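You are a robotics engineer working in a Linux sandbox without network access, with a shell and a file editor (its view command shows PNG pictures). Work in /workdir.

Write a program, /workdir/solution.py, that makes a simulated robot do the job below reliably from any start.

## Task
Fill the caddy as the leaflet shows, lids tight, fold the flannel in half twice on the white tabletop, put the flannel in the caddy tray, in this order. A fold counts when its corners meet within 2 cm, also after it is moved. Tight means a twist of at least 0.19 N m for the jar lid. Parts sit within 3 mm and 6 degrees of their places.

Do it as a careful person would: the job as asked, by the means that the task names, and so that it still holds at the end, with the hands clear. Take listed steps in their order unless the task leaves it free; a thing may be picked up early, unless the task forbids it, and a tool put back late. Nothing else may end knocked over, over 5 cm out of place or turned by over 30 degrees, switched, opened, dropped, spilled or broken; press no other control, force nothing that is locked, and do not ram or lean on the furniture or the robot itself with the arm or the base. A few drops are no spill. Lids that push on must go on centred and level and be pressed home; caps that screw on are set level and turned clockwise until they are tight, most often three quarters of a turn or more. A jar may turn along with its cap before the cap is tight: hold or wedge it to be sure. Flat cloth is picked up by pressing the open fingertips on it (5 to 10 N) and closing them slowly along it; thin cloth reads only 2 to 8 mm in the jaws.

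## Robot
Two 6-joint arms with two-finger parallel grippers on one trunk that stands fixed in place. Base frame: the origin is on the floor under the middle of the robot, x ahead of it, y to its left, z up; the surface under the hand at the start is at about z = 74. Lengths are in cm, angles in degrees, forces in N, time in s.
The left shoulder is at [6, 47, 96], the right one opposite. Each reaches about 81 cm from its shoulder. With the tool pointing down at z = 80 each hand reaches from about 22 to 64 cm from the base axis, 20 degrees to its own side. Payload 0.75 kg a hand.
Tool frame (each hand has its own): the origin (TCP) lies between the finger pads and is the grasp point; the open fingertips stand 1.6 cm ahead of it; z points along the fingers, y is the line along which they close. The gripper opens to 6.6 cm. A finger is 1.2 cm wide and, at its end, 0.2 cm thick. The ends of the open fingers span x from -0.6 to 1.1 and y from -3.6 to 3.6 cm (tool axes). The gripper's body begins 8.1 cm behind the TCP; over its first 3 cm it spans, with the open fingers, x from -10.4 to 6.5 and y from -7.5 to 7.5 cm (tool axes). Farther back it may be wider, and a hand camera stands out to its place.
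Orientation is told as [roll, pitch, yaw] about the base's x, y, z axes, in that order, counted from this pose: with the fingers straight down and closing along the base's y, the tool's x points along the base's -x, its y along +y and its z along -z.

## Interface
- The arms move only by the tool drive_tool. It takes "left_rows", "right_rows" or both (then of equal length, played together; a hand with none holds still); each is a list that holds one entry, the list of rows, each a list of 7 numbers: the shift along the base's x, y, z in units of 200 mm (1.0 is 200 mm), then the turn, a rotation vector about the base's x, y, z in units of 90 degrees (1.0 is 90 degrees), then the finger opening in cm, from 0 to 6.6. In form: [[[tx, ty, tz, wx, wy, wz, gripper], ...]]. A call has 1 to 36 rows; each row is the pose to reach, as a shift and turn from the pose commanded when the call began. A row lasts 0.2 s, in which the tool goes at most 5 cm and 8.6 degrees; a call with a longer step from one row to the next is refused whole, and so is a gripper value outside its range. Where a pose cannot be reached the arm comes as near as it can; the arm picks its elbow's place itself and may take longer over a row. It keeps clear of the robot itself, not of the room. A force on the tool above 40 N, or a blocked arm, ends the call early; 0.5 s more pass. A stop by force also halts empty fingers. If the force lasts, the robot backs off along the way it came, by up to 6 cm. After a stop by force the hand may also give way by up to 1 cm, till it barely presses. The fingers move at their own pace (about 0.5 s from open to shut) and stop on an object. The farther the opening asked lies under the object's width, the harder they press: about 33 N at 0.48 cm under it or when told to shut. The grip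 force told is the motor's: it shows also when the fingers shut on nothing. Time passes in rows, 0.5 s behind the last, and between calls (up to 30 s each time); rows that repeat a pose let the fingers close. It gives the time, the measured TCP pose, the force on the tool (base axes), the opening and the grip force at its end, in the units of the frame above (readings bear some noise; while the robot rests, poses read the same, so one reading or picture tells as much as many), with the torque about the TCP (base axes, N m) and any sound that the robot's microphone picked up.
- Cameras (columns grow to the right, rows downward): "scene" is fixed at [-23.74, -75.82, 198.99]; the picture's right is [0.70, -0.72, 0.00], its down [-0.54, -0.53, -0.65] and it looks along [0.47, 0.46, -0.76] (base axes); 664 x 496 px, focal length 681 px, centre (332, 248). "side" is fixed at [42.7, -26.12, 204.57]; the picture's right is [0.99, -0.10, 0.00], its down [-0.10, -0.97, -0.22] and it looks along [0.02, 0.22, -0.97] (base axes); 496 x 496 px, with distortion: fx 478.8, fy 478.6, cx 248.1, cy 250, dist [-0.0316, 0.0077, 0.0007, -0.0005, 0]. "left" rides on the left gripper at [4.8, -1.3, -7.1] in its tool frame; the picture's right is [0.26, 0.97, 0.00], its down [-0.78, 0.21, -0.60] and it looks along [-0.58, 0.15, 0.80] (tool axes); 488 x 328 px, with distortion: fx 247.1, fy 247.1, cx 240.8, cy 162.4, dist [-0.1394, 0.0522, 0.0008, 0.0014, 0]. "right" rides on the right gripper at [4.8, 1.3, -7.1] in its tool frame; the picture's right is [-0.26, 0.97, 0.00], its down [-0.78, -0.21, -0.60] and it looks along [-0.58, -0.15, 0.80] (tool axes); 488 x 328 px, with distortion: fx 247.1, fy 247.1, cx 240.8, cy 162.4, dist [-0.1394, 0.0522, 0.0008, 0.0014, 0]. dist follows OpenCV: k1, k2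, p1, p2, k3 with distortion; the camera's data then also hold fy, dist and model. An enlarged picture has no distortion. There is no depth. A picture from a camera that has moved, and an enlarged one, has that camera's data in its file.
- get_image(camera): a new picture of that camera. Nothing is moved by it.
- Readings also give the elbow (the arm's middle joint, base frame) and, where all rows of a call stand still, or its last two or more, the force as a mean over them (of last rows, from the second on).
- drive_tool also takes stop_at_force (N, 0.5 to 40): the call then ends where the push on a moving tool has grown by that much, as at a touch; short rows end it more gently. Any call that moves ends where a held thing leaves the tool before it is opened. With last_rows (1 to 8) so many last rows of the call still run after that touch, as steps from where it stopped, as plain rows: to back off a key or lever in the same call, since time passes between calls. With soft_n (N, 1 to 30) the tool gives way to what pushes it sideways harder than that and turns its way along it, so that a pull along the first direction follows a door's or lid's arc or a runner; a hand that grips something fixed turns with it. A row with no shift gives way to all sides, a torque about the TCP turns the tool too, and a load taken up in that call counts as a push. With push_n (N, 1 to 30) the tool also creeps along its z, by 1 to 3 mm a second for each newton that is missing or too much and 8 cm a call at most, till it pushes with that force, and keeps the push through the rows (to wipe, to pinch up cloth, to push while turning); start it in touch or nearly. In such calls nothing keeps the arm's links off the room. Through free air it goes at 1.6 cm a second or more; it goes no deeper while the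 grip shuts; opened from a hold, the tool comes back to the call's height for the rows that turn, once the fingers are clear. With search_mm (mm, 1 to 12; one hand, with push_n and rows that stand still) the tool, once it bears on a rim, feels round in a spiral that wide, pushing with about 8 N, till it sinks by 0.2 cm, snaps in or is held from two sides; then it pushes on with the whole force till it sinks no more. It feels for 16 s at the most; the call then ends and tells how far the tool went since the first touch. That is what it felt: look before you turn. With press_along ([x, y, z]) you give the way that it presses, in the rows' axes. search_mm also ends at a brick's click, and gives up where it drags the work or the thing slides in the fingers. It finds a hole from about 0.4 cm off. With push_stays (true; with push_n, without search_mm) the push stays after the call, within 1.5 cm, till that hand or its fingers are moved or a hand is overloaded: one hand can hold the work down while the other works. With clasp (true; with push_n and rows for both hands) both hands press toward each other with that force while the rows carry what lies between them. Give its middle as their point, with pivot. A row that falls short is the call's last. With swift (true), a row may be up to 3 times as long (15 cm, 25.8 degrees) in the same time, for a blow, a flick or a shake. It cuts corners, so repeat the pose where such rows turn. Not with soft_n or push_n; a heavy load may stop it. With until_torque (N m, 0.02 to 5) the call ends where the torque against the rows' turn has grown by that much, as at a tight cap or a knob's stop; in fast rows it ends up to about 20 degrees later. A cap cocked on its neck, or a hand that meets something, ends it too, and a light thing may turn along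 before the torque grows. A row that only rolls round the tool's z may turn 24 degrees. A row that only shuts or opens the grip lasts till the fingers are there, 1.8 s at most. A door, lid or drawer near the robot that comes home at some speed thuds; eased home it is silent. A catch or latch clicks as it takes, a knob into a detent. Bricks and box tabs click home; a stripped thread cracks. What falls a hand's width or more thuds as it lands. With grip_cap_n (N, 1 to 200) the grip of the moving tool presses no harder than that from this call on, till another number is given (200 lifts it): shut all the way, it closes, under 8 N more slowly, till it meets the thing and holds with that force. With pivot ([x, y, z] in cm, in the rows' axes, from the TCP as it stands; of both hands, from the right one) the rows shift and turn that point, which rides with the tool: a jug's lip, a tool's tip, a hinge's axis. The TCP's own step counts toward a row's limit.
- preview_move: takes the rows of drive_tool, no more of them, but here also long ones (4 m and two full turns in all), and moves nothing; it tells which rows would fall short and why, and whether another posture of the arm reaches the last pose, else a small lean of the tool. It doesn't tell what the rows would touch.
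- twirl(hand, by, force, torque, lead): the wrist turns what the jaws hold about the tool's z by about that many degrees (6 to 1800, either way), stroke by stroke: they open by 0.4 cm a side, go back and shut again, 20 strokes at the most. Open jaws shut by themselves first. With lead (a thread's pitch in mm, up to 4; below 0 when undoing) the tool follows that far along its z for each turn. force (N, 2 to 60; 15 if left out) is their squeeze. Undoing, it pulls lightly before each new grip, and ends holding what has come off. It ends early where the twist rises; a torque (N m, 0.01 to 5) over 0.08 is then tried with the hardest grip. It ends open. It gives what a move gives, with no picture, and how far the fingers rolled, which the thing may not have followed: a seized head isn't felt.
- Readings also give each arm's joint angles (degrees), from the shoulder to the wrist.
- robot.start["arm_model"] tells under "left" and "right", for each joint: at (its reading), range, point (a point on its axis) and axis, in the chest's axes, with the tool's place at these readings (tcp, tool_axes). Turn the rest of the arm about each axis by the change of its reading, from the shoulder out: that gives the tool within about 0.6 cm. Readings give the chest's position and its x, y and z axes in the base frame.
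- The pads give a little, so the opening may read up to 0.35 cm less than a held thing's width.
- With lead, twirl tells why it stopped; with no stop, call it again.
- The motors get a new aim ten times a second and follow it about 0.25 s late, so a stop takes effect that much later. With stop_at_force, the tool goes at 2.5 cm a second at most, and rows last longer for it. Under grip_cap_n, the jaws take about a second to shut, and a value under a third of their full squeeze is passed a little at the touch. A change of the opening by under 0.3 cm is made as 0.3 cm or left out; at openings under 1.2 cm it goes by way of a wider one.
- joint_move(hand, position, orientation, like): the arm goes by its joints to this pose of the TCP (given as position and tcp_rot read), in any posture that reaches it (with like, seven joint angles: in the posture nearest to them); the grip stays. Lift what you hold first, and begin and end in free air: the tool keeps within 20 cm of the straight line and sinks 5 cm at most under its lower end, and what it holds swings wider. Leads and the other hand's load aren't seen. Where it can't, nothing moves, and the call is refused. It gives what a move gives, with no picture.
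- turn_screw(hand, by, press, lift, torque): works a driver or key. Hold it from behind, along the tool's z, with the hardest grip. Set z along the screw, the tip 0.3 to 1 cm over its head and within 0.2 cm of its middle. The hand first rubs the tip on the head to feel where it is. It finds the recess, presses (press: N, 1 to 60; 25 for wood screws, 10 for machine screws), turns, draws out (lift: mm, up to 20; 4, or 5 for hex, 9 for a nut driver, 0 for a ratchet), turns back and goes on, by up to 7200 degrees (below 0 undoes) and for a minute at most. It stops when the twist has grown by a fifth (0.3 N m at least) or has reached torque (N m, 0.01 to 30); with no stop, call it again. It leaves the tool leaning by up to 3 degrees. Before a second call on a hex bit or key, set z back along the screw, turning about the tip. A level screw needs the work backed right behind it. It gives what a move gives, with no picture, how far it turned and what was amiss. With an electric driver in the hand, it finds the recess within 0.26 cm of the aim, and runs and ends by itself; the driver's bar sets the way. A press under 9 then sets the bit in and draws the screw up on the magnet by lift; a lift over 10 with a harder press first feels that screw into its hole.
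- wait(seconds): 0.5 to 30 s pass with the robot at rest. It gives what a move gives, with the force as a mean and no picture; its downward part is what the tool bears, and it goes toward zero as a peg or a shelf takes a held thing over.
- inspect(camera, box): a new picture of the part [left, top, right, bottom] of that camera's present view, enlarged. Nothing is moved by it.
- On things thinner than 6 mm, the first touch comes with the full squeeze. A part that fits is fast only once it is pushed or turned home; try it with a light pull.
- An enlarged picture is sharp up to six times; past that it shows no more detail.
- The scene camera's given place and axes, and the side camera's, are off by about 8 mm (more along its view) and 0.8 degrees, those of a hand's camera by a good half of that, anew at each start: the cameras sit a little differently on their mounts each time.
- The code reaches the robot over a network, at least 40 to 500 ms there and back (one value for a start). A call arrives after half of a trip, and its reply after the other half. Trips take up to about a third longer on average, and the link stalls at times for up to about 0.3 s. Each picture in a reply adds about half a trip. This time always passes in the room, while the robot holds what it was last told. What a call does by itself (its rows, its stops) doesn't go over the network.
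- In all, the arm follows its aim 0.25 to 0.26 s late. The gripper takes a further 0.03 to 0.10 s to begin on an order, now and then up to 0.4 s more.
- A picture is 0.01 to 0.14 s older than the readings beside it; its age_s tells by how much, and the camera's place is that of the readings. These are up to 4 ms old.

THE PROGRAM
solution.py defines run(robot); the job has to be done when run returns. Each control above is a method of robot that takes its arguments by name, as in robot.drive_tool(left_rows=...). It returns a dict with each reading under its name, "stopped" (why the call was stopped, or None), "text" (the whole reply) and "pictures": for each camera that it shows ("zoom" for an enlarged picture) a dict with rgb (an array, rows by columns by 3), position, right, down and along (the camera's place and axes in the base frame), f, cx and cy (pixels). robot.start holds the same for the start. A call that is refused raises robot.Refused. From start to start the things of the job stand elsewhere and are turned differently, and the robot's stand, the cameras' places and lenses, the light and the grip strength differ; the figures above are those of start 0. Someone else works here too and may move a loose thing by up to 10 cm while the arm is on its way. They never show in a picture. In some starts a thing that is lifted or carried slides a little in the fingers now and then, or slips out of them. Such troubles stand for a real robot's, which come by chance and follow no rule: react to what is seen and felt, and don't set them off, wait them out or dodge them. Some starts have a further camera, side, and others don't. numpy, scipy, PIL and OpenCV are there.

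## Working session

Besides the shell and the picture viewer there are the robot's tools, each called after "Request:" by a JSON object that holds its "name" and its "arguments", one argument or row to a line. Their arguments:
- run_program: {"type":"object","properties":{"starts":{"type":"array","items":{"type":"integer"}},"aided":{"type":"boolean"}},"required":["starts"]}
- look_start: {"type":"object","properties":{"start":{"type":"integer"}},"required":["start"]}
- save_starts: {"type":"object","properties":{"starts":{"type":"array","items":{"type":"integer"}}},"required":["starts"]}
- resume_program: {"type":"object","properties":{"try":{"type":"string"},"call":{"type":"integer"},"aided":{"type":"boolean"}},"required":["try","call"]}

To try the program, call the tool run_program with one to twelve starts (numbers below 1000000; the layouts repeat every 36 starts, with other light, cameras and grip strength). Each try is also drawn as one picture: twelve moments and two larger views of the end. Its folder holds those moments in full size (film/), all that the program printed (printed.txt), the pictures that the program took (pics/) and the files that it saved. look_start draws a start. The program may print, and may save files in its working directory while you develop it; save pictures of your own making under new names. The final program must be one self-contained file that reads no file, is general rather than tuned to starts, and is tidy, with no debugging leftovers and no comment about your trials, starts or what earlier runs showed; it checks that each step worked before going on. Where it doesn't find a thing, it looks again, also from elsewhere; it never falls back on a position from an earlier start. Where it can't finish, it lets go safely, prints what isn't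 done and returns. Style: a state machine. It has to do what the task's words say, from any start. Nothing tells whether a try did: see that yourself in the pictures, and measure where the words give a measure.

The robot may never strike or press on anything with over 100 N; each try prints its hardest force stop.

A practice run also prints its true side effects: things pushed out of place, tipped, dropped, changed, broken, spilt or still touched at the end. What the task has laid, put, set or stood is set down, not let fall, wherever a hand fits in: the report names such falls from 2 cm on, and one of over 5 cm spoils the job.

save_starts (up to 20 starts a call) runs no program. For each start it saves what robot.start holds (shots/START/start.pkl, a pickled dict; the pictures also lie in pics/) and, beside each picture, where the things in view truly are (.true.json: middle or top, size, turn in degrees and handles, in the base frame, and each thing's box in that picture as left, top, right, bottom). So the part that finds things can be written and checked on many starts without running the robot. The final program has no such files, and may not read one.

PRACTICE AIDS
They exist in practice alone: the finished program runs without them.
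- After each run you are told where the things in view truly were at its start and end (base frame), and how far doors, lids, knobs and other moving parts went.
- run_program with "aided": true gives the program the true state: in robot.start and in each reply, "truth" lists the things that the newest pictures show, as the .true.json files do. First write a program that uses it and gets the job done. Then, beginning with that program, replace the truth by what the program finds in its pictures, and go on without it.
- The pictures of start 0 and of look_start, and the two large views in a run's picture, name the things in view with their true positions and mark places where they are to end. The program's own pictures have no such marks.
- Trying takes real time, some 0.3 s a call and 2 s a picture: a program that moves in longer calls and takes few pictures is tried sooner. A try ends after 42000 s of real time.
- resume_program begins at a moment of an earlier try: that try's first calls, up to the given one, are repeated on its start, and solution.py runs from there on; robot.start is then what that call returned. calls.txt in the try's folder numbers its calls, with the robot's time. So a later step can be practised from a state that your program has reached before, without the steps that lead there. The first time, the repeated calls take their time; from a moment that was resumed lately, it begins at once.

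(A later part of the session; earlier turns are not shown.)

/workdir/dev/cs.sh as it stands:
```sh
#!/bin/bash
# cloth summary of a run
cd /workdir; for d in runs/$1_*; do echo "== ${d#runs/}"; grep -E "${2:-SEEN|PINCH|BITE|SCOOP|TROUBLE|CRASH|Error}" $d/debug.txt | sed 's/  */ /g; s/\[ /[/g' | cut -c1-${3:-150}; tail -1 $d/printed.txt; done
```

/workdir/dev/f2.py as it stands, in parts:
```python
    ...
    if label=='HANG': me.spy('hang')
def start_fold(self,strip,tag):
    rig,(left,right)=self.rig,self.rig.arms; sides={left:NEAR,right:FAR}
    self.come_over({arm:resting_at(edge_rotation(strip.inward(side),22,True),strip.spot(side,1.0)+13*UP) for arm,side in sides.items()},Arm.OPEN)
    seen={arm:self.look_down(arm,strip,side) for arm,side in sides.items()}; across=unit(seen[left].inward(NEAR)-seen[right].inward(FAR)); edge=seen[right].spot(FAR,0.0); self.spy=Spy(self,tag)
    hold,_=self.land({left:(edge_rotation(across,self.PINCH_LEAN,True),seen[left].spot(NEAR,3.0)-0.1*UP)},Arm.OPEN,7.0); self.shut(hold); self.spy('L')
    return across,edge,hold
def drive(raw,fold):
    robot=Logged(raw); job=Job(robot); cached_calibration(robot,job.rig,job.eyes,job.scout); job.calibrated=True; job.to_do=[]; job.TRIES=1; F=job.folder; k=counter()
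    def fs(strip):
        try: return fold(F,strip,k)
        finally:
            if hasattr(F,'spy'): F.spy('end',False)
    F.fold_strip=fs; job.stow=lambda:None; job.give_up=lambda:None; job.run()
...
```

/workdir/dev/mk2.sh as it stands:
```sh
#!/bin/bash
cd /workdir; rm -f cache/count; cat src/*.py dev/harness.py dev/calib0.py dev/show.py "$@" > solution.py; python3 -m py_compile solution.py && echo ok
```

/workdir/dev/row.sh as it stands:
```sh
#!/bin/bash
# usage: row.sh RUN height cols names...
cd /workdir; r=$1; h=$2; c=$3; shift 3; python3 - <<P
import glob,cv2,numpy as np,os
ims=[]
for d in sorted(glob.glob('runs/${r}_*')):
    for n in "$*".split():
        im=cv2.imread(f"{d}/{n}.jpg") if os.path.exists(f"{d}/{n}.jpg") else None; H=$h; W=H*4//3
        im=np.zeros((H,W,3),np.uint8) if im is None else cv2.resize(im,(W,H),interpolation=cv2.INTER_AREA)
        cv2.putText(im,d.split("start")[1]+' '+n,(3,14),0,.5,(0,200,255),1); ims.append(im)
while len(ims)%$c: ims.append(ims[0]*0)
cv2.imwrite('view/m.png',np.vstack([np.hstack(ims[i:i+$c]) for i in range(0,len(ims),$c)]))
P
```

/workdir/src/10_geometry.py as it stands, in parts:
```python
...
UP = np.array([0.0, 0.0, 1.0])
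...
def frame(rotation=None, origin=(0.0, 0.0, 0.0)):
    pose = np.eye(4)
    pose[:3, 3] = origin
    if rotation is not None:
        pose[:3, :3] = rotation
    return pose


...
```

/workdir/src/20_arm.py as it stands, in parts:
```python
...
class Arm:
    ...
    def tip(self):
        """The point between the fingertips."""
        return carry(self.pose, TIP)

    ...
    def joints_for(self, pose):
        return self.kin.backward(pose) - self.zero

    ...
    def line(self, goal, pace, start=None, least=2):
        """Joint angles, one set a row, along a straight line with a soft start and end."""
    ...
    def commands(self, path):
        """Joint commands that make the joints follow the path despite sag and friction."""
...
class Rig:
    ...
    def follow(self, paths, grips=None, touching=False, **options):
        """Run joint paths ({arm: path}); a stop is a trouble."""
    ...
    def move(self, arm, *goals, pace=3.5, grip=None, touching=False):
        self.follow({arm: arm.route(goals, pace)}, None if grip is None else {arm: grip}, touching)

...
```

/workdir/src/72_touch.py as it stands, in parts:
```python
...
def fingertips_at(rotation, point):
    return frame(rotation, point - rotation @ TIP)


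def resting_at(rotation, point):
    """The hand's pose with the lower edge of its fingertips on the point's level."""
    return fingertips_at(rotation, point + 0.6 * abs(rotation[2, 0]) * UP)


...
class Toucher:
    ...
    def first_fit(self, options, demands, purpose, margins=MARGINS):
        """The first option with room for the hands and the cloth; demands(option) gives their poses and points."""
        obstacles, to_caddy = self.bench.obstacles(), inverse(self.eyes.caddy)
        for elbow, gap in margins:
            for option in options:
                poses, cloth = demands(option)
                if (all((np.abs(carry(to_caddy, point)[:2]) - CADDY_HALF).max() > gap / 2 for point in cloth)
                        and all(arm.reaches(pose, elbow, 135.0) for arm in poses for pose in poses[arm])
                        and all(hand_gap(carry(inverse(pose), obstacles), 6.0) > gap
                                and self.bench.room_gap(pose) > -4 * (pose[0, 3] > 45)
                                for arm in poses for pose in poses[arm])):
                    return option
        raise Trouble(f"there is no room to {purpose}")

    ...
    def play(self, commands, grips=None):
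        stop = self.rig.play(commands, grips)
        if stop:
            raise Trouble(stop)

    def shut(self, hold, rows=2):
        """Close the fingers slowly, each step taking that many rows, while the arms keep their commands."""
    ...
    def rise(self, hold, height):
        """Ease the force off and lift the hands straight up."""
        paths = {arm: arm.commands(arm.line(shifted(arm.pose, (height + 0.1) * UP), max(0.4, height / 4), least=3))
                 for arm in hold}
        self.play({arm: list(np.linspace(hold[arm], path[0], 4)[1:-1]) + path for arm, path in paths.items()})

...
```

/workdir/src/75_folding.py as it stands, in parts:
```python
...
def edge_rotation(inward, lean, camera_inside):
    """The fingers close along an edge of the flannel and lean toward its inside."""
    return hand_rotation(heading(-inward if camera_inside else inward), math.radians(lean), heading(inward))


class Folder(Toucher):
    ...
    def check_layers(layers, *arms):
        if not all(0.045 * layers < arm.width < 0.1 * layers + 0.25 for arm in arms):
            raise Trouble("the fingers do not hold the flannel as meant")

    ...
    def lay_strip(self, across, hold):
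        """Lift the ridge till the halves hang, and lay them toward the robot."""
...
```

Request:
{"name": "run_program", "arguments": {
  "starts": [0,1,3,9],
  "aided": true
}}

```text
start 0: the program ran to its end; ended at 725 s after 465 calls; force stops 0; side effects: none; picture: runs/083_start0/film.png
truly, at the start (base frame, cm): caddy middle [44.4, -29.0, 75.5], turned -68.0 degrees; soaking jar middle [36.8, 34.5, 76.8], turned 49.0 degrees; ring sieve middle [37.9, 56.6, 76.3], turned -4.0 degrees; silver wash bottle middle [39.3, 24.6, 78.5], turned 122.0 degrees; eye loupe middle [27.8, 15.1, 76.2], turned 4.0 degrees; ring brush middle [43.7, 37.4, 78.5], turned -106.0 degrees; jar lid middle [26.2, 40.6, 74.7], turned 100.0 degrees; bottle cap middle [53.2, 44.6, 75.0], turned -69.0 degrees; flannel middle [48.2, 4.5, 74.2], its own corners [[31.9, 17.2, 74.1], [34.9, -11.2, 74.3], [64.5, -8.3, 74.1], [61.6, 20.2, 74.1]], 96% lying open; white tabletop top [56.2, 7.5, 74.0], turned -90.0 degrees; caddy tray top [48.7, -27.3, 74.8], turned -68.0 degrees; leaflet middle [75.6, -12.2, 87.3], turned -93.0 degrees
truly, at the end (base frame, cm): caddy middle [44.4, -29.0, 75.5], turned -68.0 degrees; soaking jar middle [32.7, -26.7, 77.6], turned -164.0 degrees; ring sieve middle [32.7, -26.6, 77.5], turned -146.0 degrees; silver wash bottle middle [33.5, -34.1, 79.3], turned 78.0 degrees; eye loupe middle [36.0, -40.3, 77.0], turned -6.0 degrees; ring brush middle [39.3, -35.2, 79.4], turned 154.0 degrees; jar lid middle [32.7, -26.7, 80.0], turned 170.0 degrees; bottle cap middle [33.5, -34.1, 83.4], turned -130.0 degrees; flannel middle [46.0, 8.2, 74.7], its own corners [[52.0, 0.3, 74.1], [41.6, 4.1, 75.1], [45.8, 1.3, 76.7],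 [52.2, -0.1, 74.2]], 25% lying open; white tabletop top [56.2, 7.5, 74.0], turned -90.0 degrees; caddy tray top [48.7, -27.2, 74.8], turned -68.0 degrees

start 1: the program ran to its end; ended at 903 s after 516 calls; force stops 0; side effects: none; picture: runs/083_start1/film.png
truly, at the start (base frame, cm): caddy middle [43.7, -30.3, 75.5], turned -100.0 degrees; soaking jar middle [26.3, 8.3, 76.8], turned -168.0 degrees; ring sieve middle [51.5, 47.1, 76.3], turned -28.0 degrees; silver wash bottle middle [37.1, 20.5, 78.5], turned -27.0 degrees; eye loupe middle [29.1, 29.6, 76.2], turned 163.0 degrees; ring brush middle [50.3, 30.3, 78.5], turned -105.0 degrees; jar lid middle [42.0, 34.7, 74.7], turned 83.0 degrees; bottle cap middle [27.8, 22.9, 75.0], turned -66.0 degrees; flannel middle [48.2, 4.5, 74.2], its own corners [[31.9, 17.2, 74.1], [34.9, -11.2, 74.3], [64.5, -8.3, 74.1], [61.6, 20.2, 74.1]], 96% lying open; white tabletop top [56.2, 7.5, 74.0], turned -90.0 degrees; caddy tray top [48.2, -31.1, 74.8], turned -100.0 degrees
truly, at the end (base frame, cm): caddy middle [43.7, -30.3, 75.5], turned -100.0 degrees; soaking jar middle [34.9, -22.2, 77.6], turned 112.0 degrees; ring sieve middle [34.8, -22.2, 77.5], turned 128.0 degrees; silver wash bottle middle [31.7, -28.9, 79.3], turned -85.0 degrees; eye loupe middle [30.5, -35.5, 77.0], turned 109.0 degrees; ring brush middle [36.0, -33.0, 79.4], turned -118.0 degrees; jar lid middle [34.9, -22.2, 80.0], turned -121.0 degrees; bottle cap middle [31.7, -28.9, 83.4], turned 19.0 degrees; flannel middle [47.6, 6.3, 74.6], its own corners [[53.7, -2.2, 74.1], [40.4, 11.8, 75.2], [47.9, -0.9, 74.8], [53.8, -2.6, 74.2]], 25% lying open; white tabletop top [56.2, 7.5, 74.0], turned -90.0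 degrees; caddy tray top [48.2, -31.1, 74.8], turned -100.0 degrees; leaflet middle [76.4, -0.4, 87.3], turned -94.0 degrees
secure: the caddy is not where it was

start 3: the program ran to its end; ended at 820 s after 529 calls; force stops 0; side effects: none; picture: runs/083_start3/film.png
truly, at the start (base frame, cm): caddy middle [41.8, -29.3, 75.5], turned -23.0 degrees; soaking jar middle [48.2, 29.2, 76.8], turned -158.0 degrees; ring sieve middle [60.0, 41.0, 76.3], turned 7.0 degrees; silver wash bottle middle [27.0, 12.1, 78.5], turned 128.0 degrees; eye loupe middle [34.7, 34.4, 76.2], turned -81.0 degrees; ring brush middle [29.8, 41.8, 78.5], turned -53.0 degrees; jar lid middle [46.7, 53.1, 74.7], turned 41.0 degrees; bottle cap middle [40.8, 40.8, 75.0], turned 143.0 degrees; flannel middle [50.0, 5.5, 74.2], its own corners [[34.7, 19.3, 74.1], [35.7, -9.2, 74.3], [65.3, -8.5, 74.1], [64.4, 20.2, 74.1]], 97% lying open; white tabletop top [56.2, 7.5, 74.0], turned -90.0 degrees; caddy tray top [43.5, -25.0, 74.8], turned -23.0 degrees
truly, at the end (base frame, cm): caddy middle [41.8, -29.3, 75.5], turned -23.0 degrees; soaking jar middle [31.9, -36.0, 77.6], turned -48.0 degrees; ring sieve middle [32.0, -36.1, 77.5], turned 177.0 degrees; silver wash bottle middle [37.9, -40.6, 79.3], turned 38.0 degrees; eye loupe middle [44.0, -43.3, 77.0], turned -83.0 degrees; ring brush middle [42.8, -37.3, 79.4], turned 84.0 degrees; jar lid middle [31.9, -36.0, 80.0], turned 73.0 degrees; bottle cap middle [37.9, -40.6, 83.4], turned 147.0 degrees; flannel middle [46.0, 10.1, 74.7], its own corners [[53.5, 4.2, 74.1], [43.9, 4.9, 74.9], [48.0, 1.5, 76.3], [53.6, 3.9, 74.3]], 25% lying open; white tabletop top [56.2, 7.5, 74.0], turned -90.0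 degrees; caddy tray top [43.6, -25.1, 74.8], turned -23.0 degrees
hand_over: the cap is not where it was
hand_over: stopped in row 16 (left hand): the held thing left the tool; the commanded pose is now the measured one
seat: a hand is out of reach

start 9: the program ran to its end; ended at 846 s after 487 calls; force stops 0; side effects: none; picture: runs/083_start9/film.png
truly, at the start (base frame, cm): caddy middle [43.2, -30.4, 75.5], turned 68.0 degrees; soaking jar middle [34.2, 50.7, 76.8], turned 84.0 degrees; ring sieve middle [27.1, 32.4, 76.3], turned 25.0 degrees; silver wash bottle middle [51.3, 29.2, 78.5], turned 100.0 degrees; eye loupe middle [50.8, 36.3, 76.2], turned -110.0 degrees; ring brush middle [46.6, 45.5, 78.5], turned -60.0 degrees; jar lid middle [34.0, 21.7, 74.7], turned -101.0 degrees; bottle cap middle [27.4, 21.3, 75.0], turned 179.0 degrees; flannel middle [48.2, 4.5, 74.2], its own corners [[31.9, 17.2, 74.1], [34.9, -11.2, 74.3], [64.5, -8.3, 74.1], [61.6, 20.2, 74.1]], 96% lying open; white tabletop top [56.2, 7.5, 74.0], turned -90.0 degrees; caddy tray top [38.9, -28.7, 74.8], turned 68.0 degrees
truly, at the end (base frame, cm): caddy middle [43.2, -30.3, 75.5], turned 68.0 degrees; soaking jar middle [50.0, -40.0, 77.6], turned 175.0 degrees; ring sieve middle [50.0, -39.8, 77.5], turned 158.0 degrees; silver wash bottle middle [54.7, -34.0, 79.3], turned 3.0 degrees; eye loupe middle [57.1, -27.9, 77.0], turned 59.0 degrees; ring brush middle [51.1, -29.2, 79.4], turned 145.0 degrees; jar lid middle [50.0, -40.0, 80.0], turned -136.0 degrees; bottle cap middle [54.7, -34.0, 83.4], turned -130.0 degrees; flannel middle [44.8, 11.4, 74.5], its own corners [[51.5, 3.4, 74.1], [38.3, 19.7, 74.1], [45.6, 3.4, 74.9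], [51.6, 3.0, 74.2]], 26% lying open; white tabletop top [56.2, 7.5, 74.0], turned -90.0 degrees; caddy tray top [38.9, -28.6, 74.8], turned 68.0 degrees
```

```bash
cd /workdir; dev/cs.sh 083 '^AT|F2|TROUBLE|CRASH|Error' 420; dev/row.sh 083 200 6 b1 b2 b3 s1 s2 s3
```

```text
== 083_start0
AT 430
F2 g6.0 c3.3 y10.7 d 0.25 | g 3.36/3.35 u[1.8 1.7 -2.1 -2.1] at -8.9 | m 3.98/3.95 u[0.3 0.3 -2.0 -2.1] | c 0.22/0.25 u[-0.9 -0.3 -2.1 -2.1] | t 0.24/0.28 u[19.8 17.3 -2.6 -2.6] | END 11.44 x[-2.1 -6.3 4.3 4.1] y[-0.1 2.7 -1.5 -1.1]
== 083_start1
TROUBLE 179 secure the caddy is not where it was [(array([30.24, 41.74, 102.55]), 6.55), (array([34.31, -21.86, 85.47]), 6.6)]
AT 480
F2 g4.5 c4.0 y8.2 d 0.20 | g 2.50/2.48 u[2.0 2.0 -2.4 -2.3] at -11.5 | m 3.95/3.95 u[-0.7 -0.8 -2.4 -2.3] | c 0.25/0.15 u[-2.3 -2.3 -3.0 -3.0 ] | t 0.25/0.15 u[20.7 12.1 -3.1 -3.1] | END 19.70 x[-1.1 -8.6 4.8 4.8] y[-2.4 10.3 -4.1 -3.7]
secure: the caddy is not where it was
== 083_start3
TROUBLE 225 hand_over the cap is not where it was [(array([40.82, 40.99, 79.58]), 6.5), (array([36.89, -40. , 87.79]), 6.53)]
TROUBLE 313 hand_over stopped in row 16 (left hand): the held thing left the tool; the commanded pose is now the measured one [(array([28.05, 8.12, 90.34]), 0.0), (array([37.57, -40.26, 89.16]), 6.6)]
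TROUBLE 344 seat a hand is out of reach [(array([47.44, 32.81, 100.96]), 0.0), (array([28.11, 12.29, 90.08]), 3.89)]
AT 495
F2 g6.0 c4.0 y10.9 d 0.20 | g 2.48/2.57 u[2.2 1.9 -1.8 -1.7] at -9.1 | m 3.96/4.03 u[0.9 0.5 -1.8 -1.7] | c 0.17/0.26 u[-1.0 0.1 -1.6 -1.6] | t 0.17/0.30 u[24.9 19.2 -1.5 -1.4] | END 9.77 x[-1.8 -5.9 3.9 3.8] y[-2.1 1.3 0.3 0.6]
seat: a hand is out of reach
== 083_start9
AT 451
F2 g4.5 c3.3 y10.8 d 0.15 | g 3.21/3.17 u[1.8 1.8 -1.7 -1.7] at -9.4 | m 3.99/4.05 u[-0.8 -0.8 -1.7 -1.7] | c 0.21/0.18 u[-1.2 -1.1 -1.7 -1.7] | t 0.20/0.18 u[21.8 14.6 -2.1 -2.1] | END 21.35 x[-1.1 -8.5 4.9 4.8] y[-4.0 12.3 -4.4 -4.0 ]
```

View /workdir/view/m.png

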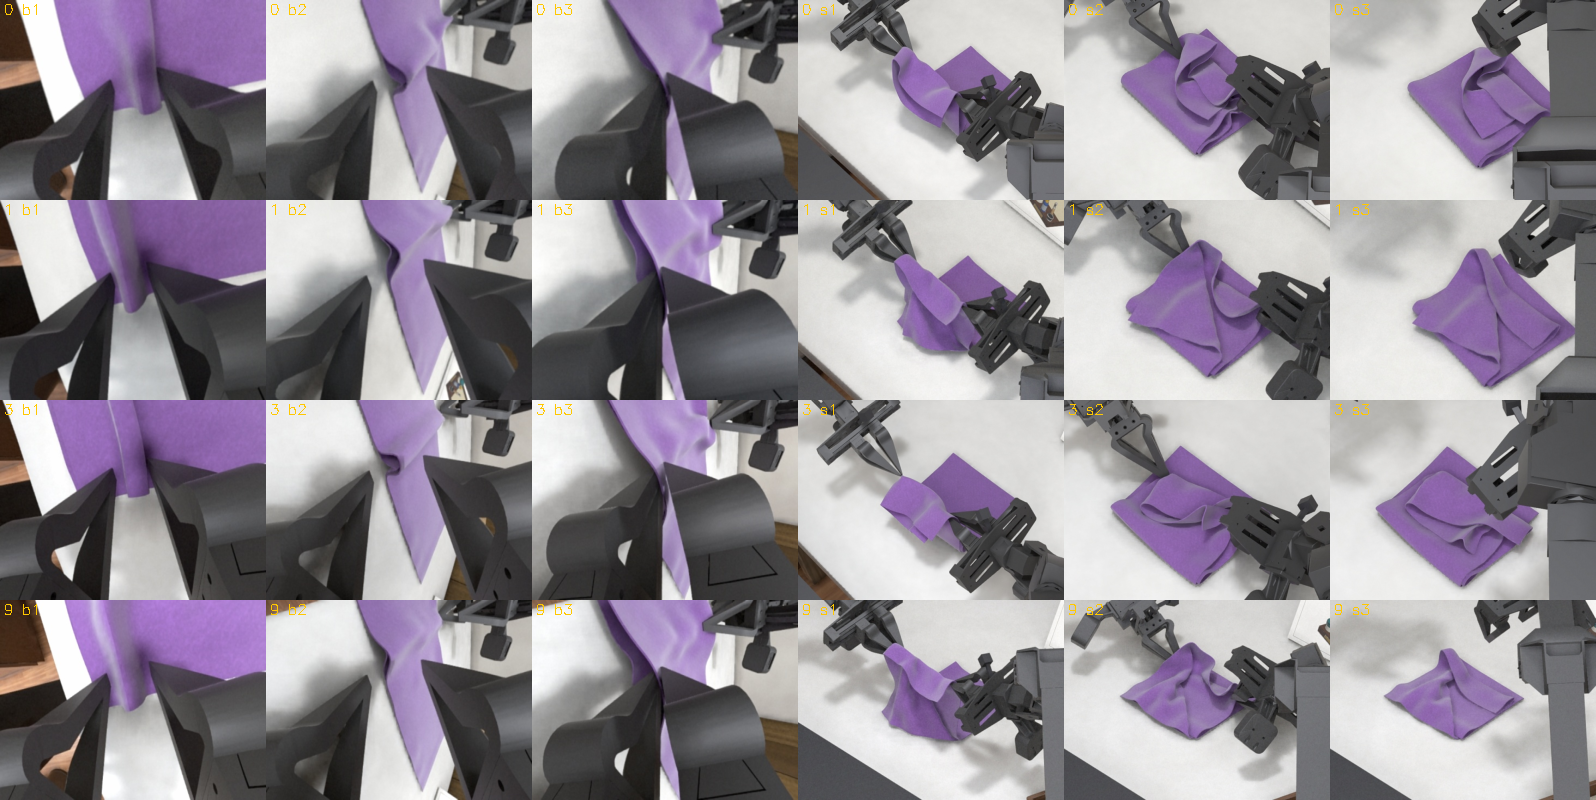

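```bash
cd /workdir
sed -i 's/arm.reaches(pose, elbow, 135.0)/arm.reaches(pose, elbow, 100.0)/' src/72_touch.py
sed -i 's/def start_fold(self,strip,tag):/def start_fold(self,strip,tag,inset=3.0,force=7.0):/; s/seen\[left\].spot(NEAR,3.0)-0.1\*UP)},Arm.OPEN,7.0)/seen[left].spot(NEAR,inset)-0.1*UP)},Arm.OPEN,force)/' dev/f2.py
cat > dev/exp64.py <<'E'
def zipper(self,strip,k):
    rig,(L,R)=self.rig,self.rig.arms; inset=(1.5,2.2)[k%2]; end=12-inset; H=1.2
    across,edge,hold=start_fold(self,strip,'in%.1f'%inset,inset,9); foot=edge+((L.tip-edge)@across)*across
    self.rise(hold,0.2); rig.move(L,fingertips_at(edge_rotation(across,41,True),L.tip+0.3*UP),pace=1.0)
    def at(d): return resting_at(edge_rotation(-across,np.interp(d,(3.4,end),(40,28)),True),foot+d*across+H*UP)
    rig.move(R,at(3.4)@frame(None,-5*UP),pace=2.0,grip=5.0); rig.move(R,at(3.4),pace=.7); rig.follow({R:R.line(at(3.4),1.0,least=3)}); rig.play({R:[R.q+R.lag]*12},{R:np.linspace(4.7,.9,11)}); self.spy('b')
    ds=np.linspace(3.4,end,20)[1:]; rig.play({R:R.commands([R.joints_for(at(d)) for d in ds])}); self.spy('s'); self.shut({R:R.q+R.lag},1)
    self.spy('e'); self.check_layers(4,L,R); self.PINCH_LEAN,self.SLOPE,self.HIGHER,self.BITES=36,0,R.tip[2]-L.tip[2],((9,28),)
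    return self.lay_strip(across,{L:L.q+L.lag})
def main(raw): drive(raw,zipper)
E
dev/mk2.sh dev/f2.py dev/exp64.py
```

```text
ok
```

Request:
{"name": "run_program", "arguments": {
  "starts": [33,105,141,177,213,249],
  "aided": true
}}

```text
start 33: the program ran to its end; ended at 197 s after 92 calls; force stops 0; side effects: none; picture: runs/084_start33/film.png
truly, at the start (base frame, cm): caddy middle [46.9, -31.0, 75.5], turned 70.0 degrees; soaking jar middle [32.6, 28.0, 76.8], turned -9.0 degrees; ring sieve middle [32.9, 40.0, 76.3], turned 20.0 degrees; silver wash bottle middle [48.6, 54.4, 78.5], turned 135.0 degrees; eye loupe middle [44.2, 34.2, 76.2], turned -122.0 degrees; ring brush middle [26.3, 32.2, 78.5], turned -59.0 degrees; jar lid middle [54.0, 41.6, 74.7], turned 42.0 degrees; bottle cap middle [50.0, 23.3, 75.0], turned -127.0 degrees; flannel middle [47.0, 6.3, 74.2], its own corners [[30.8, 19.1, 74.1], [33.7, -9.3, 74.3], [63.2, -6.6, 74.1], [60.5, 21.9, 74.1]], 97% lying open; white tabletop top [56.2, 7.5, 74.0], turned -90.0 degrees; caddy tray top [42.6, -29.5, 74.8], turned 70.0 degrees
truly, at the end (base frame, cm): caddy middle [46.9, -31.0, 75.5], turned 70.0 degrees; soaking jar middle [32.6, 28.0, 76.8], turned -9.0 degrees; ring sieve middle [32.9, 40.0, 76.3], turned 20.0 degrees; silver wash bottle middle [48.6, 54.4, 78.5], turned 135.0 degrees; eye loupe middle [44.2, 34.2, 76.2], turned -122.0 degrees; ring brush middle [26.3, 32.2, 78.5], turned -59.0 degrees; jar lid middle [54.0, 41.6, 74.7], turned 42.0 degrees; bottle cap middle [50.0, 23.3, 75.0], turned -127.0 degrees; flannel middle [35.4, 2.1, 74.4], its own corners [[43.9, -3.5, 74.3], [43.6, -3.5, 74.1], [42.1, -4.7, 74.1], [43.5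, -4.2, 74.4]], 27% lying open; white tabletop top [56.2, 7.5, 74.0], turned -90.0 degrees; caddy tray top [42.6, -29.5, 74.8], turned 70.0 degrees

start 105: the program ran to its end; ended at 202 s after 95 calls; force stops 0; side effects: none; picture: runs/084_start105/film.png
truly, at the start (base frame, cm): caddy middle [46.9, -31.1, 75.5], turned 70.0 degrees; soaking jar middle [32.6, 27.9, 76.8], turned -9.0 degrees; ring sieve middle [32.9, 40.0, 76.3], turned 20.0 degrees; silver wash bottle middle [48.6, 54.3, 78.5], turned 135.0 degrees; eye loupe middle [44.2, 34.2, 76.2], turned -122.0 degrees; ring brush middle [26.3, 32.2, 78.5], turned -59.0 degrees; jar lid middle [54.0, 41.6, 74.7], turned 42.0 degrees; bottle cap middle [50.0, 23.3, 75.0], turned -127.0 degrees; flannel middle [47.0, 6.3, 74.2], its own corners [[30.8, 19.1, 74.1], [33.6, -9.3, 74.3], [63.2, -6.6, 74.1], [60.5, 21.9, 74.1]], 97% lying open; white tabletop top [56.2, 7.5, 74.0], turned -90.0 degrees; caddy tray top [42.6, -29.5, 74.8], turned 70.0 degrees
truly, at the end (base frame, cm): caddy middle [46.9, -31.1, 75.5], turned 70.0 degrees; soaking jar middle [32.6, 27.9, 76.8], turned -9.0 degrees; ring sieve middle [32.9, 40.0, 76.3], turned 20.0 degrees; silver wash bottle middle [48.6, 54.3, 78.5], turned 135.0 degrees; eye loupe middle [44.2, 34.2, 76.2], turned -122.0 degrees; ring brush middle [26.3, 32.2, 78.5], turned -59.0 degrees; jar lid middle [54.0, 41.6, 74.7], turned 42.0 degrees; bottle cap middle [50.0, 23.3, 75.0], turned -127.0 degrees; flannel middle [35.2, 2.2, 74.4], its own corners [[43.4, -3.5, 74.4], [43.1, -3.3, 74.2], [41.9, -4.8, 74.1], [43.2, -4.3, 74.4]], 26% lying open; white tabletop top [56.2, 7.5, 74.0], turned -90.0 degrees; caddy tray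 top [42.6, -29.5, 74.8], turned 70.0 degrees

start 141: the program ran to its end; ended at 227 s after 96 calls; force stops 0; side effects: none; picture: runs/084_start141/film.png
truly, at the start (base frame, cm): caddy middle [46.9, -31.1, 75.5], turned 70.0 degrees; soaking jar middle [32.6, 27.9, 76.8], turned -9.0 degrees; ring sieve middle [32.9, 40.0, 76.3], turned 20.0 degrees; silver wash bottle middle [48.6, 54.3, 78.5], turned 135.0 degrees; eye loupe middle [44.2, 34.2, 76.2], turned -122.0 degrees; ring brush middle [26.3, 32.2, 78.5], turned -59.0 degrees; jar lid middle [54.0, 41.6, 74.7], turned 42.0 degrees; bottle cap middle [50.0, 23.3, 75.0], turned -127.0 degrees; flannel middle [47.0, 6.3, 74.2], its own corners [[30.8, 19.1, 74.1], [33.6, -9.3, 74.3], [63.2, -6.6, 74.1], [60.5, 21.9, 74.1]], 97% lying open; white tabletop top [56.2, 7.5, 74.0], turned -90.0 degrees; caddy tray top [42.6, -29.5, 74.8], turned 70.0 degrees
truly, at the end (base frame, cm): caddy middle [46.9, -31.1, 75.5], turned 70.0 degrees; soaking jar middle [32.6, 27.9, 76.8], turned -9.0 degrees; ring sieve middle [32.9, 40.0, 76.3], turned 20.0 degrees; silver wash bottle middle [48.6, 54.3, 78.5], turned 135.0 degrees; eye loupe middle [44.2, 34.2, 76.2], turned -122.0 degrees; ring brush middle [26.3, 32.2, 78.5], turned -59.0 degrees; jar lid middle [54.0, 41.6, 74.7], turned 42.0 degrees; bottle cap middle [50.0, 23.3, 75.0], turned -127.0 degrees; flannel middle [34.9, 0.9, 74.4], its own corners [[42.9, -5.5, 74.3], [42.6, -5.6, 74.1], [41.2, -6.1, 74.1], [41.9, -6.6, 74.4]], 26% lying open; white tabletop top [56.2, 7.5, 74.0], turned -90.0 degrees; caddy tray top [42.6, -29.5, 74.8], turned 70.0 degrees

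start 177: the program ran to its end; ended at 216 s after 117 calls; force stops 0; side effects: none; picture: runs/084_start177/film.png
truly, at the start (base frame, cm): caddy middle [46.9, -31.1, 75.5], turned 70.0 degrees; soaking jar middle [32.6, 27.9, 76.8], turned -9.0 degrees; ring sieve middle [32.9, 40.0, 76.3], turned 20.0 degrees; silver wash bottle middle [48.6, 54.3, 78.5], turned 135.0 degrees; eye loupe middle [44.2, 34.2, 76.2], turned -122.0 degrees; ring brush middle [26.3, 32.2, 78.5], turned -59.0 degrees; jar lid middle [54.0, 41.6, 74.7], turned 42.0 degrees; bottle cap middle [50.0, 23.3, 75.0], turned -127.0 degrees; flannel middle [47.0, 6.3, 74.2], its own corners [[30.8, 19.1, 74.1], [33.6, -9.3, 74.3], [63.2, -6.6, 74.1], [60.5, 21.9, 74.1]], 97% lying open; white tabletop top [56.2, 7.5, 74.0], turned -90.0 degrees; caddy tray top [42.6, -29.5, 74.8], turned 70.0 degrees
truly, at the end (base frame, cm): caddy middle [46.9, -31.1, 75.5], turned 70.0 degrees; soaking jar middle [32.6, 27.9, 76.8], turned -9.0 degrees; ring sieve middle [32.9, 40.0, 76.3], turned 20.0 degrees; silver wash bottle middle [48.6, 54.3, 78.5], turned 135.0 degrees; eye loupe middle [44.2, 34.2, 76.2], turned -122.0 degrees; ring brush middle [26.3, 32.2, 78.5], turned -59.0 degrees; jar lid middle [54.0, 41.6, 74.7], turned 42.0 degrees; bottle cap middle [50.0, 23.3, 75.0], turned -127.0 degrees; flannel middle [35.9, 3.2, 74.7], its own corners [[45.1, 1.7, 75.2], [40.5, 4.3, 74.1], [41.3, -5.7, 74.1], [42.6, -4.2, 74.1]], 28% lying open; white tabletop top [56.2, 7.5, 74.0], turned -90.0 degrees; caddy tray top [42.6, -29.5, 74.8], turned 70.0 degrees

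start 213: the program ran to its end; ended at 233 s after 112 calls; force stops 0; side effects: none; picture: runs/084_start213/film.png
truly, at the start (base frame, cm): caddy middle [46.9, -31.0, 75.5], turned 70.0 degrees; soaking jar middle [32.6, 28.0, 76.8], turned -9.0 degrees; ring sieve middle [32.9, 40.0, 76.3], turned 20.0 degrees; silver wash bottle middle [48.6, 54.4, 78.5], turned 135.0 degrees; eye loupe middle [44.2, 34.2, 76.2], turned -122.0 degrees; ring brush middle [26.3, 32.2, 78.5], turned -59.0 degrees; jar lid middle [54.0, 41.6, 74.7], turned 42.0 degrees; bottle cap middle [50.0, 23.3, 75.0], turned -127.0 degrees; flannel middle [47.0, 6.3, 74.2], its own corners [[30.8, 19.1, 74.1], [33.7, -9.3, 74.3], [63.2, -6.6, 74.1], [60.5, 21.9, 74.1]], 97% lying open; white tabletop top [56.2, 7.5, 74.0], turned -90.0 degrees; caddy tray top [42.6, -29.5, 74.8], turned 70.0 degrees
truly, at the end (base frame, cm): caddy middle [46.9, -31.0, 75.5], turned 70.0 degrees; soaking jar middle [32.6, 28.0, 76.8], turned -9.0 degrees; ring sieve middle [32.9, 40.0, 76.3], turned 20.0 degrees; silver wash bottle middle [48.6, 54.4, 78.5], turned 135.0 degrees; eye loupe middle [44.2, 34.2, 76.2], turned -122.0 degrees; ring brush middle [26.3, 32.2, 78.5], turned -59.0 degrees; jar lid middle [54.0, 41.6, 74.7], turned 42.0 degrees; bottle cap middle [50.0, 23.3, 75.0], turned -127.0 degrees; flannel middle [34.6, 0.6, 74.4], its own corners [[43.1, -6.6, 74.1], [39.9, -6.5, 74.1], [38.8, -7.3, 74.1], [42.2, -7.1, 74.2]], 29% lying open; white tabletop top [56.2, 7.5, 74.0], turned -90.0 degrees; caddy tray top [42.6, -29.5, 74.8], turned 70.0 degrees

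start 249: the program ran to its end; ended at 184 s after 105 calls; force stops 0; side effects: flannel is still touched; picture: runs/084_start249/film.png
truly, at the start (base frame, cm): caddy middle [46.9, -31.0, 75.5], turned 70.0 degrees; soaking jar middle [32.6, 28.0, 76.8], turned -9.0 degrees; ring sieve middle [32.9, 40.0, 76.3], turned 20.0 degrees; silver wash bottle middle [48.6, 54.4, 78.5], turned 135.0 degrees; eye loupe middle [44.2, 34.2, 76.2], turned -122.0 degrees; ring brush middle [26.3, 32.2, 78.5], turned -59.0 degrees; jar lid middle [54.0, 41.6, 74.7], turned 42.0 degrees; bottle cap middle [50.0, 23.3, 75.0], turned -127.0 degrees; flannel middle [47.0, 6.3, 74.2], its own corners [[30.8, 19.1, 74.1], [33.7, -9.3, 74.3], [63.2, -6.6, 74.1], [60.5, 21.9, 74.1]], 97% lying open; white tabletop top [56.2, 7.5, 74.0], turned -90.0 degrees; caddy tray top [42.6, -29.5, 74.8], turned 70.0 degrees
truly, at the end (base frame, cm): caddy middle [46.9, -31.0, 75.5], turned 70.0 degrees; soaking jar middle [32.6, 28.0, 76.8], turned -9.0 degrees; ring sieve middle [32.9, 40.0, 76.3], turned 20.0 degrees; silver wash bottle middle [48.6, 54.4, 78.5], turned 135.0 degrees; eye loupe middle [44.2, 34.2, 76.2], turned -122.0 degrees; ring brush middle [26.3, 32.2, 78.5], turned -59.0 degrees; jar lid middle [54.0, 41.6, 74.7], turned 42.0 degrees; bottle cap middle [50.0, 23.3, 75.0], turned -127.0 degrees; flannel middle [39.1, 2.3, 74.4], its own corners [[52.5, -3.0, 74.1], [26.0, -4.3, 74.1], [26.4, -4.4, 74.2], [52.7, -3.1, 74.2]], 43% lying open; white tabletop top [56.2, 7.5, 74.0], turned -90.0 degrees; caddy tray top [42.6, -29.5, 74.8], turned 70.0 degrees; leaflet middle [77.1, -4.9, 87.3], turned -91.0 degrees
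fold_twice: the fingers do not hold the flannel as meant
```

```bash
cd /workdir; dev/cs.sh 084 'F2|TROUBLE|CRASH|Error' 420; dev/row.sh 084 150 10 b1 b2 b3 b4 b5
```

```text
== 084_start105
F2 in2.2 d 0.20 | L 0.42/6.55 u[0.8 0.9 -0.5 -0.6] at 0.2 | b 0.42/0.84 u[2.1 2.2 -1.6 -1.5] | s 0.42/0.84 u[2.1 2.2 -1.6 -1.5] | e 0.42/0.34 u[4.0 4.2 -2.4 -2.2] | hang 0.42/0.34 z[0.5 -0.2 0.2 -0.4] y[-0.7 0.7 -0.4 0.4] | END 2.01 x[-1.0 0.2 0.3 0.5] y[-0.8 0.7 -0.3 0.5]
== 084_start141
F2 in1.5 d 0.20 | L 0.44/6.60 u[0.5 0.6 -0.4 -0.3] at 0.2 | b 0.44/0.88 u[2.3 2.2 -1.8 -1.6] | s 0.44/0.88 u[2.5 2.5 -2.4 -2.0 ] | e 0.44/0.37 u[3.2 3.2 -2.9 -2.8] | hang 0.44/0.37 z[0.4 -0.5 0.6 -0.6] y[-0.3 0.4 -0.6 0.6] | END 1.81 x[-0.9 0.5 -0.2 0.8] y[-0.2 0.3 -0.7 0.4]
== 084_start177
F2 in2.2 d 0.15 | L 0.27/6.59 u[0.5 0.4 -0.5 -0.6] at -0.0 | b 0.27/0.84 u[1.9 0.4 -2.1 -0.7] | s 0.27/0.76 u[1.7 0.3 -2.0 -0.7] | e 0.27/0.21 u[3.1 -0.1 -3.6 -1.3] | hang 0.27/0.21 z[1.5 -1.8 1.9 -1.5] y[-2.7 2.7 -2.2 2.2] | END 10.03 x[-1.1 -1.9 0.2 2.7] y[-4.7 5.3 -3.2 2.7]
== 084_start213
F2 in1.5 d 0.25 | L 0.67/6.55 u[0.8 0.9 -0.2 -0.2] at 0.0 | b 0.62/0.77 u[2.8 2.9 -0.7 -0.6] | s 0.62/0.74 u[4.3 4.4 -1.6 -1.3] | e 0.62/0.31 u[4.7 4.8 -3.0 -2.3] | hang 0.62/0.31 z[1.8 0.9 -0.9 -1.9] y[-0.7 0.3 -0.2 0.6] | END 4.36 x[-2.2 -1.1 1.2 2.1] y[-0.4 0.4 -0.2 0.3]
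== 084_start249
F2 in1.5 d 0.35 | L 0.98/6.60 u[0.0 0.2 -0.4 -0.4] at 0.1 | b 0.82/1.10 u[0.0 0.1 -1.2 -1.2] | s 0.82/0.84 u[-0.5 -0.4 -2.0 -2.0 ] | e 0.82/0.32 u[1.2 1.2 -2.3 -2.2] | END 26.73 x[-13.0 -13.4 13.3 13.1] y[-0.7 -0.6 0.6 0.7]
TROUBLE 102 fold_twice the fingers do not hold the flannel as meant [(array([39.63, 9.12, 75.47]), 0.82), (array([39.59, 1.07, 76.76]), 0.32)]
fold_twice: the fingers do not hold the flannel as meant
== 084_start33
F2 in2.2 d 0.15 | L 0.41/6.57 u[0.7 0.9 -0.3 -0.4] at 0.3 | b 0.41/0.76 u[0.9 0.9 -1.0 -0.9] | s 0.41/0.76 u[1.1 1.1 -1.0 -0.9] | e 0.41/0.25 u[1.9 2.3 -1.3 -1.3] | hang 0.41/0.25 z[0.6 -0.3 0.3 -0.6] y[-0.8 0.6 -0.5 0.8] | END 2.17 x[-1.2 0.3 0.2 0.6] y[-0.7 0.5 -0.2 0.5]
```

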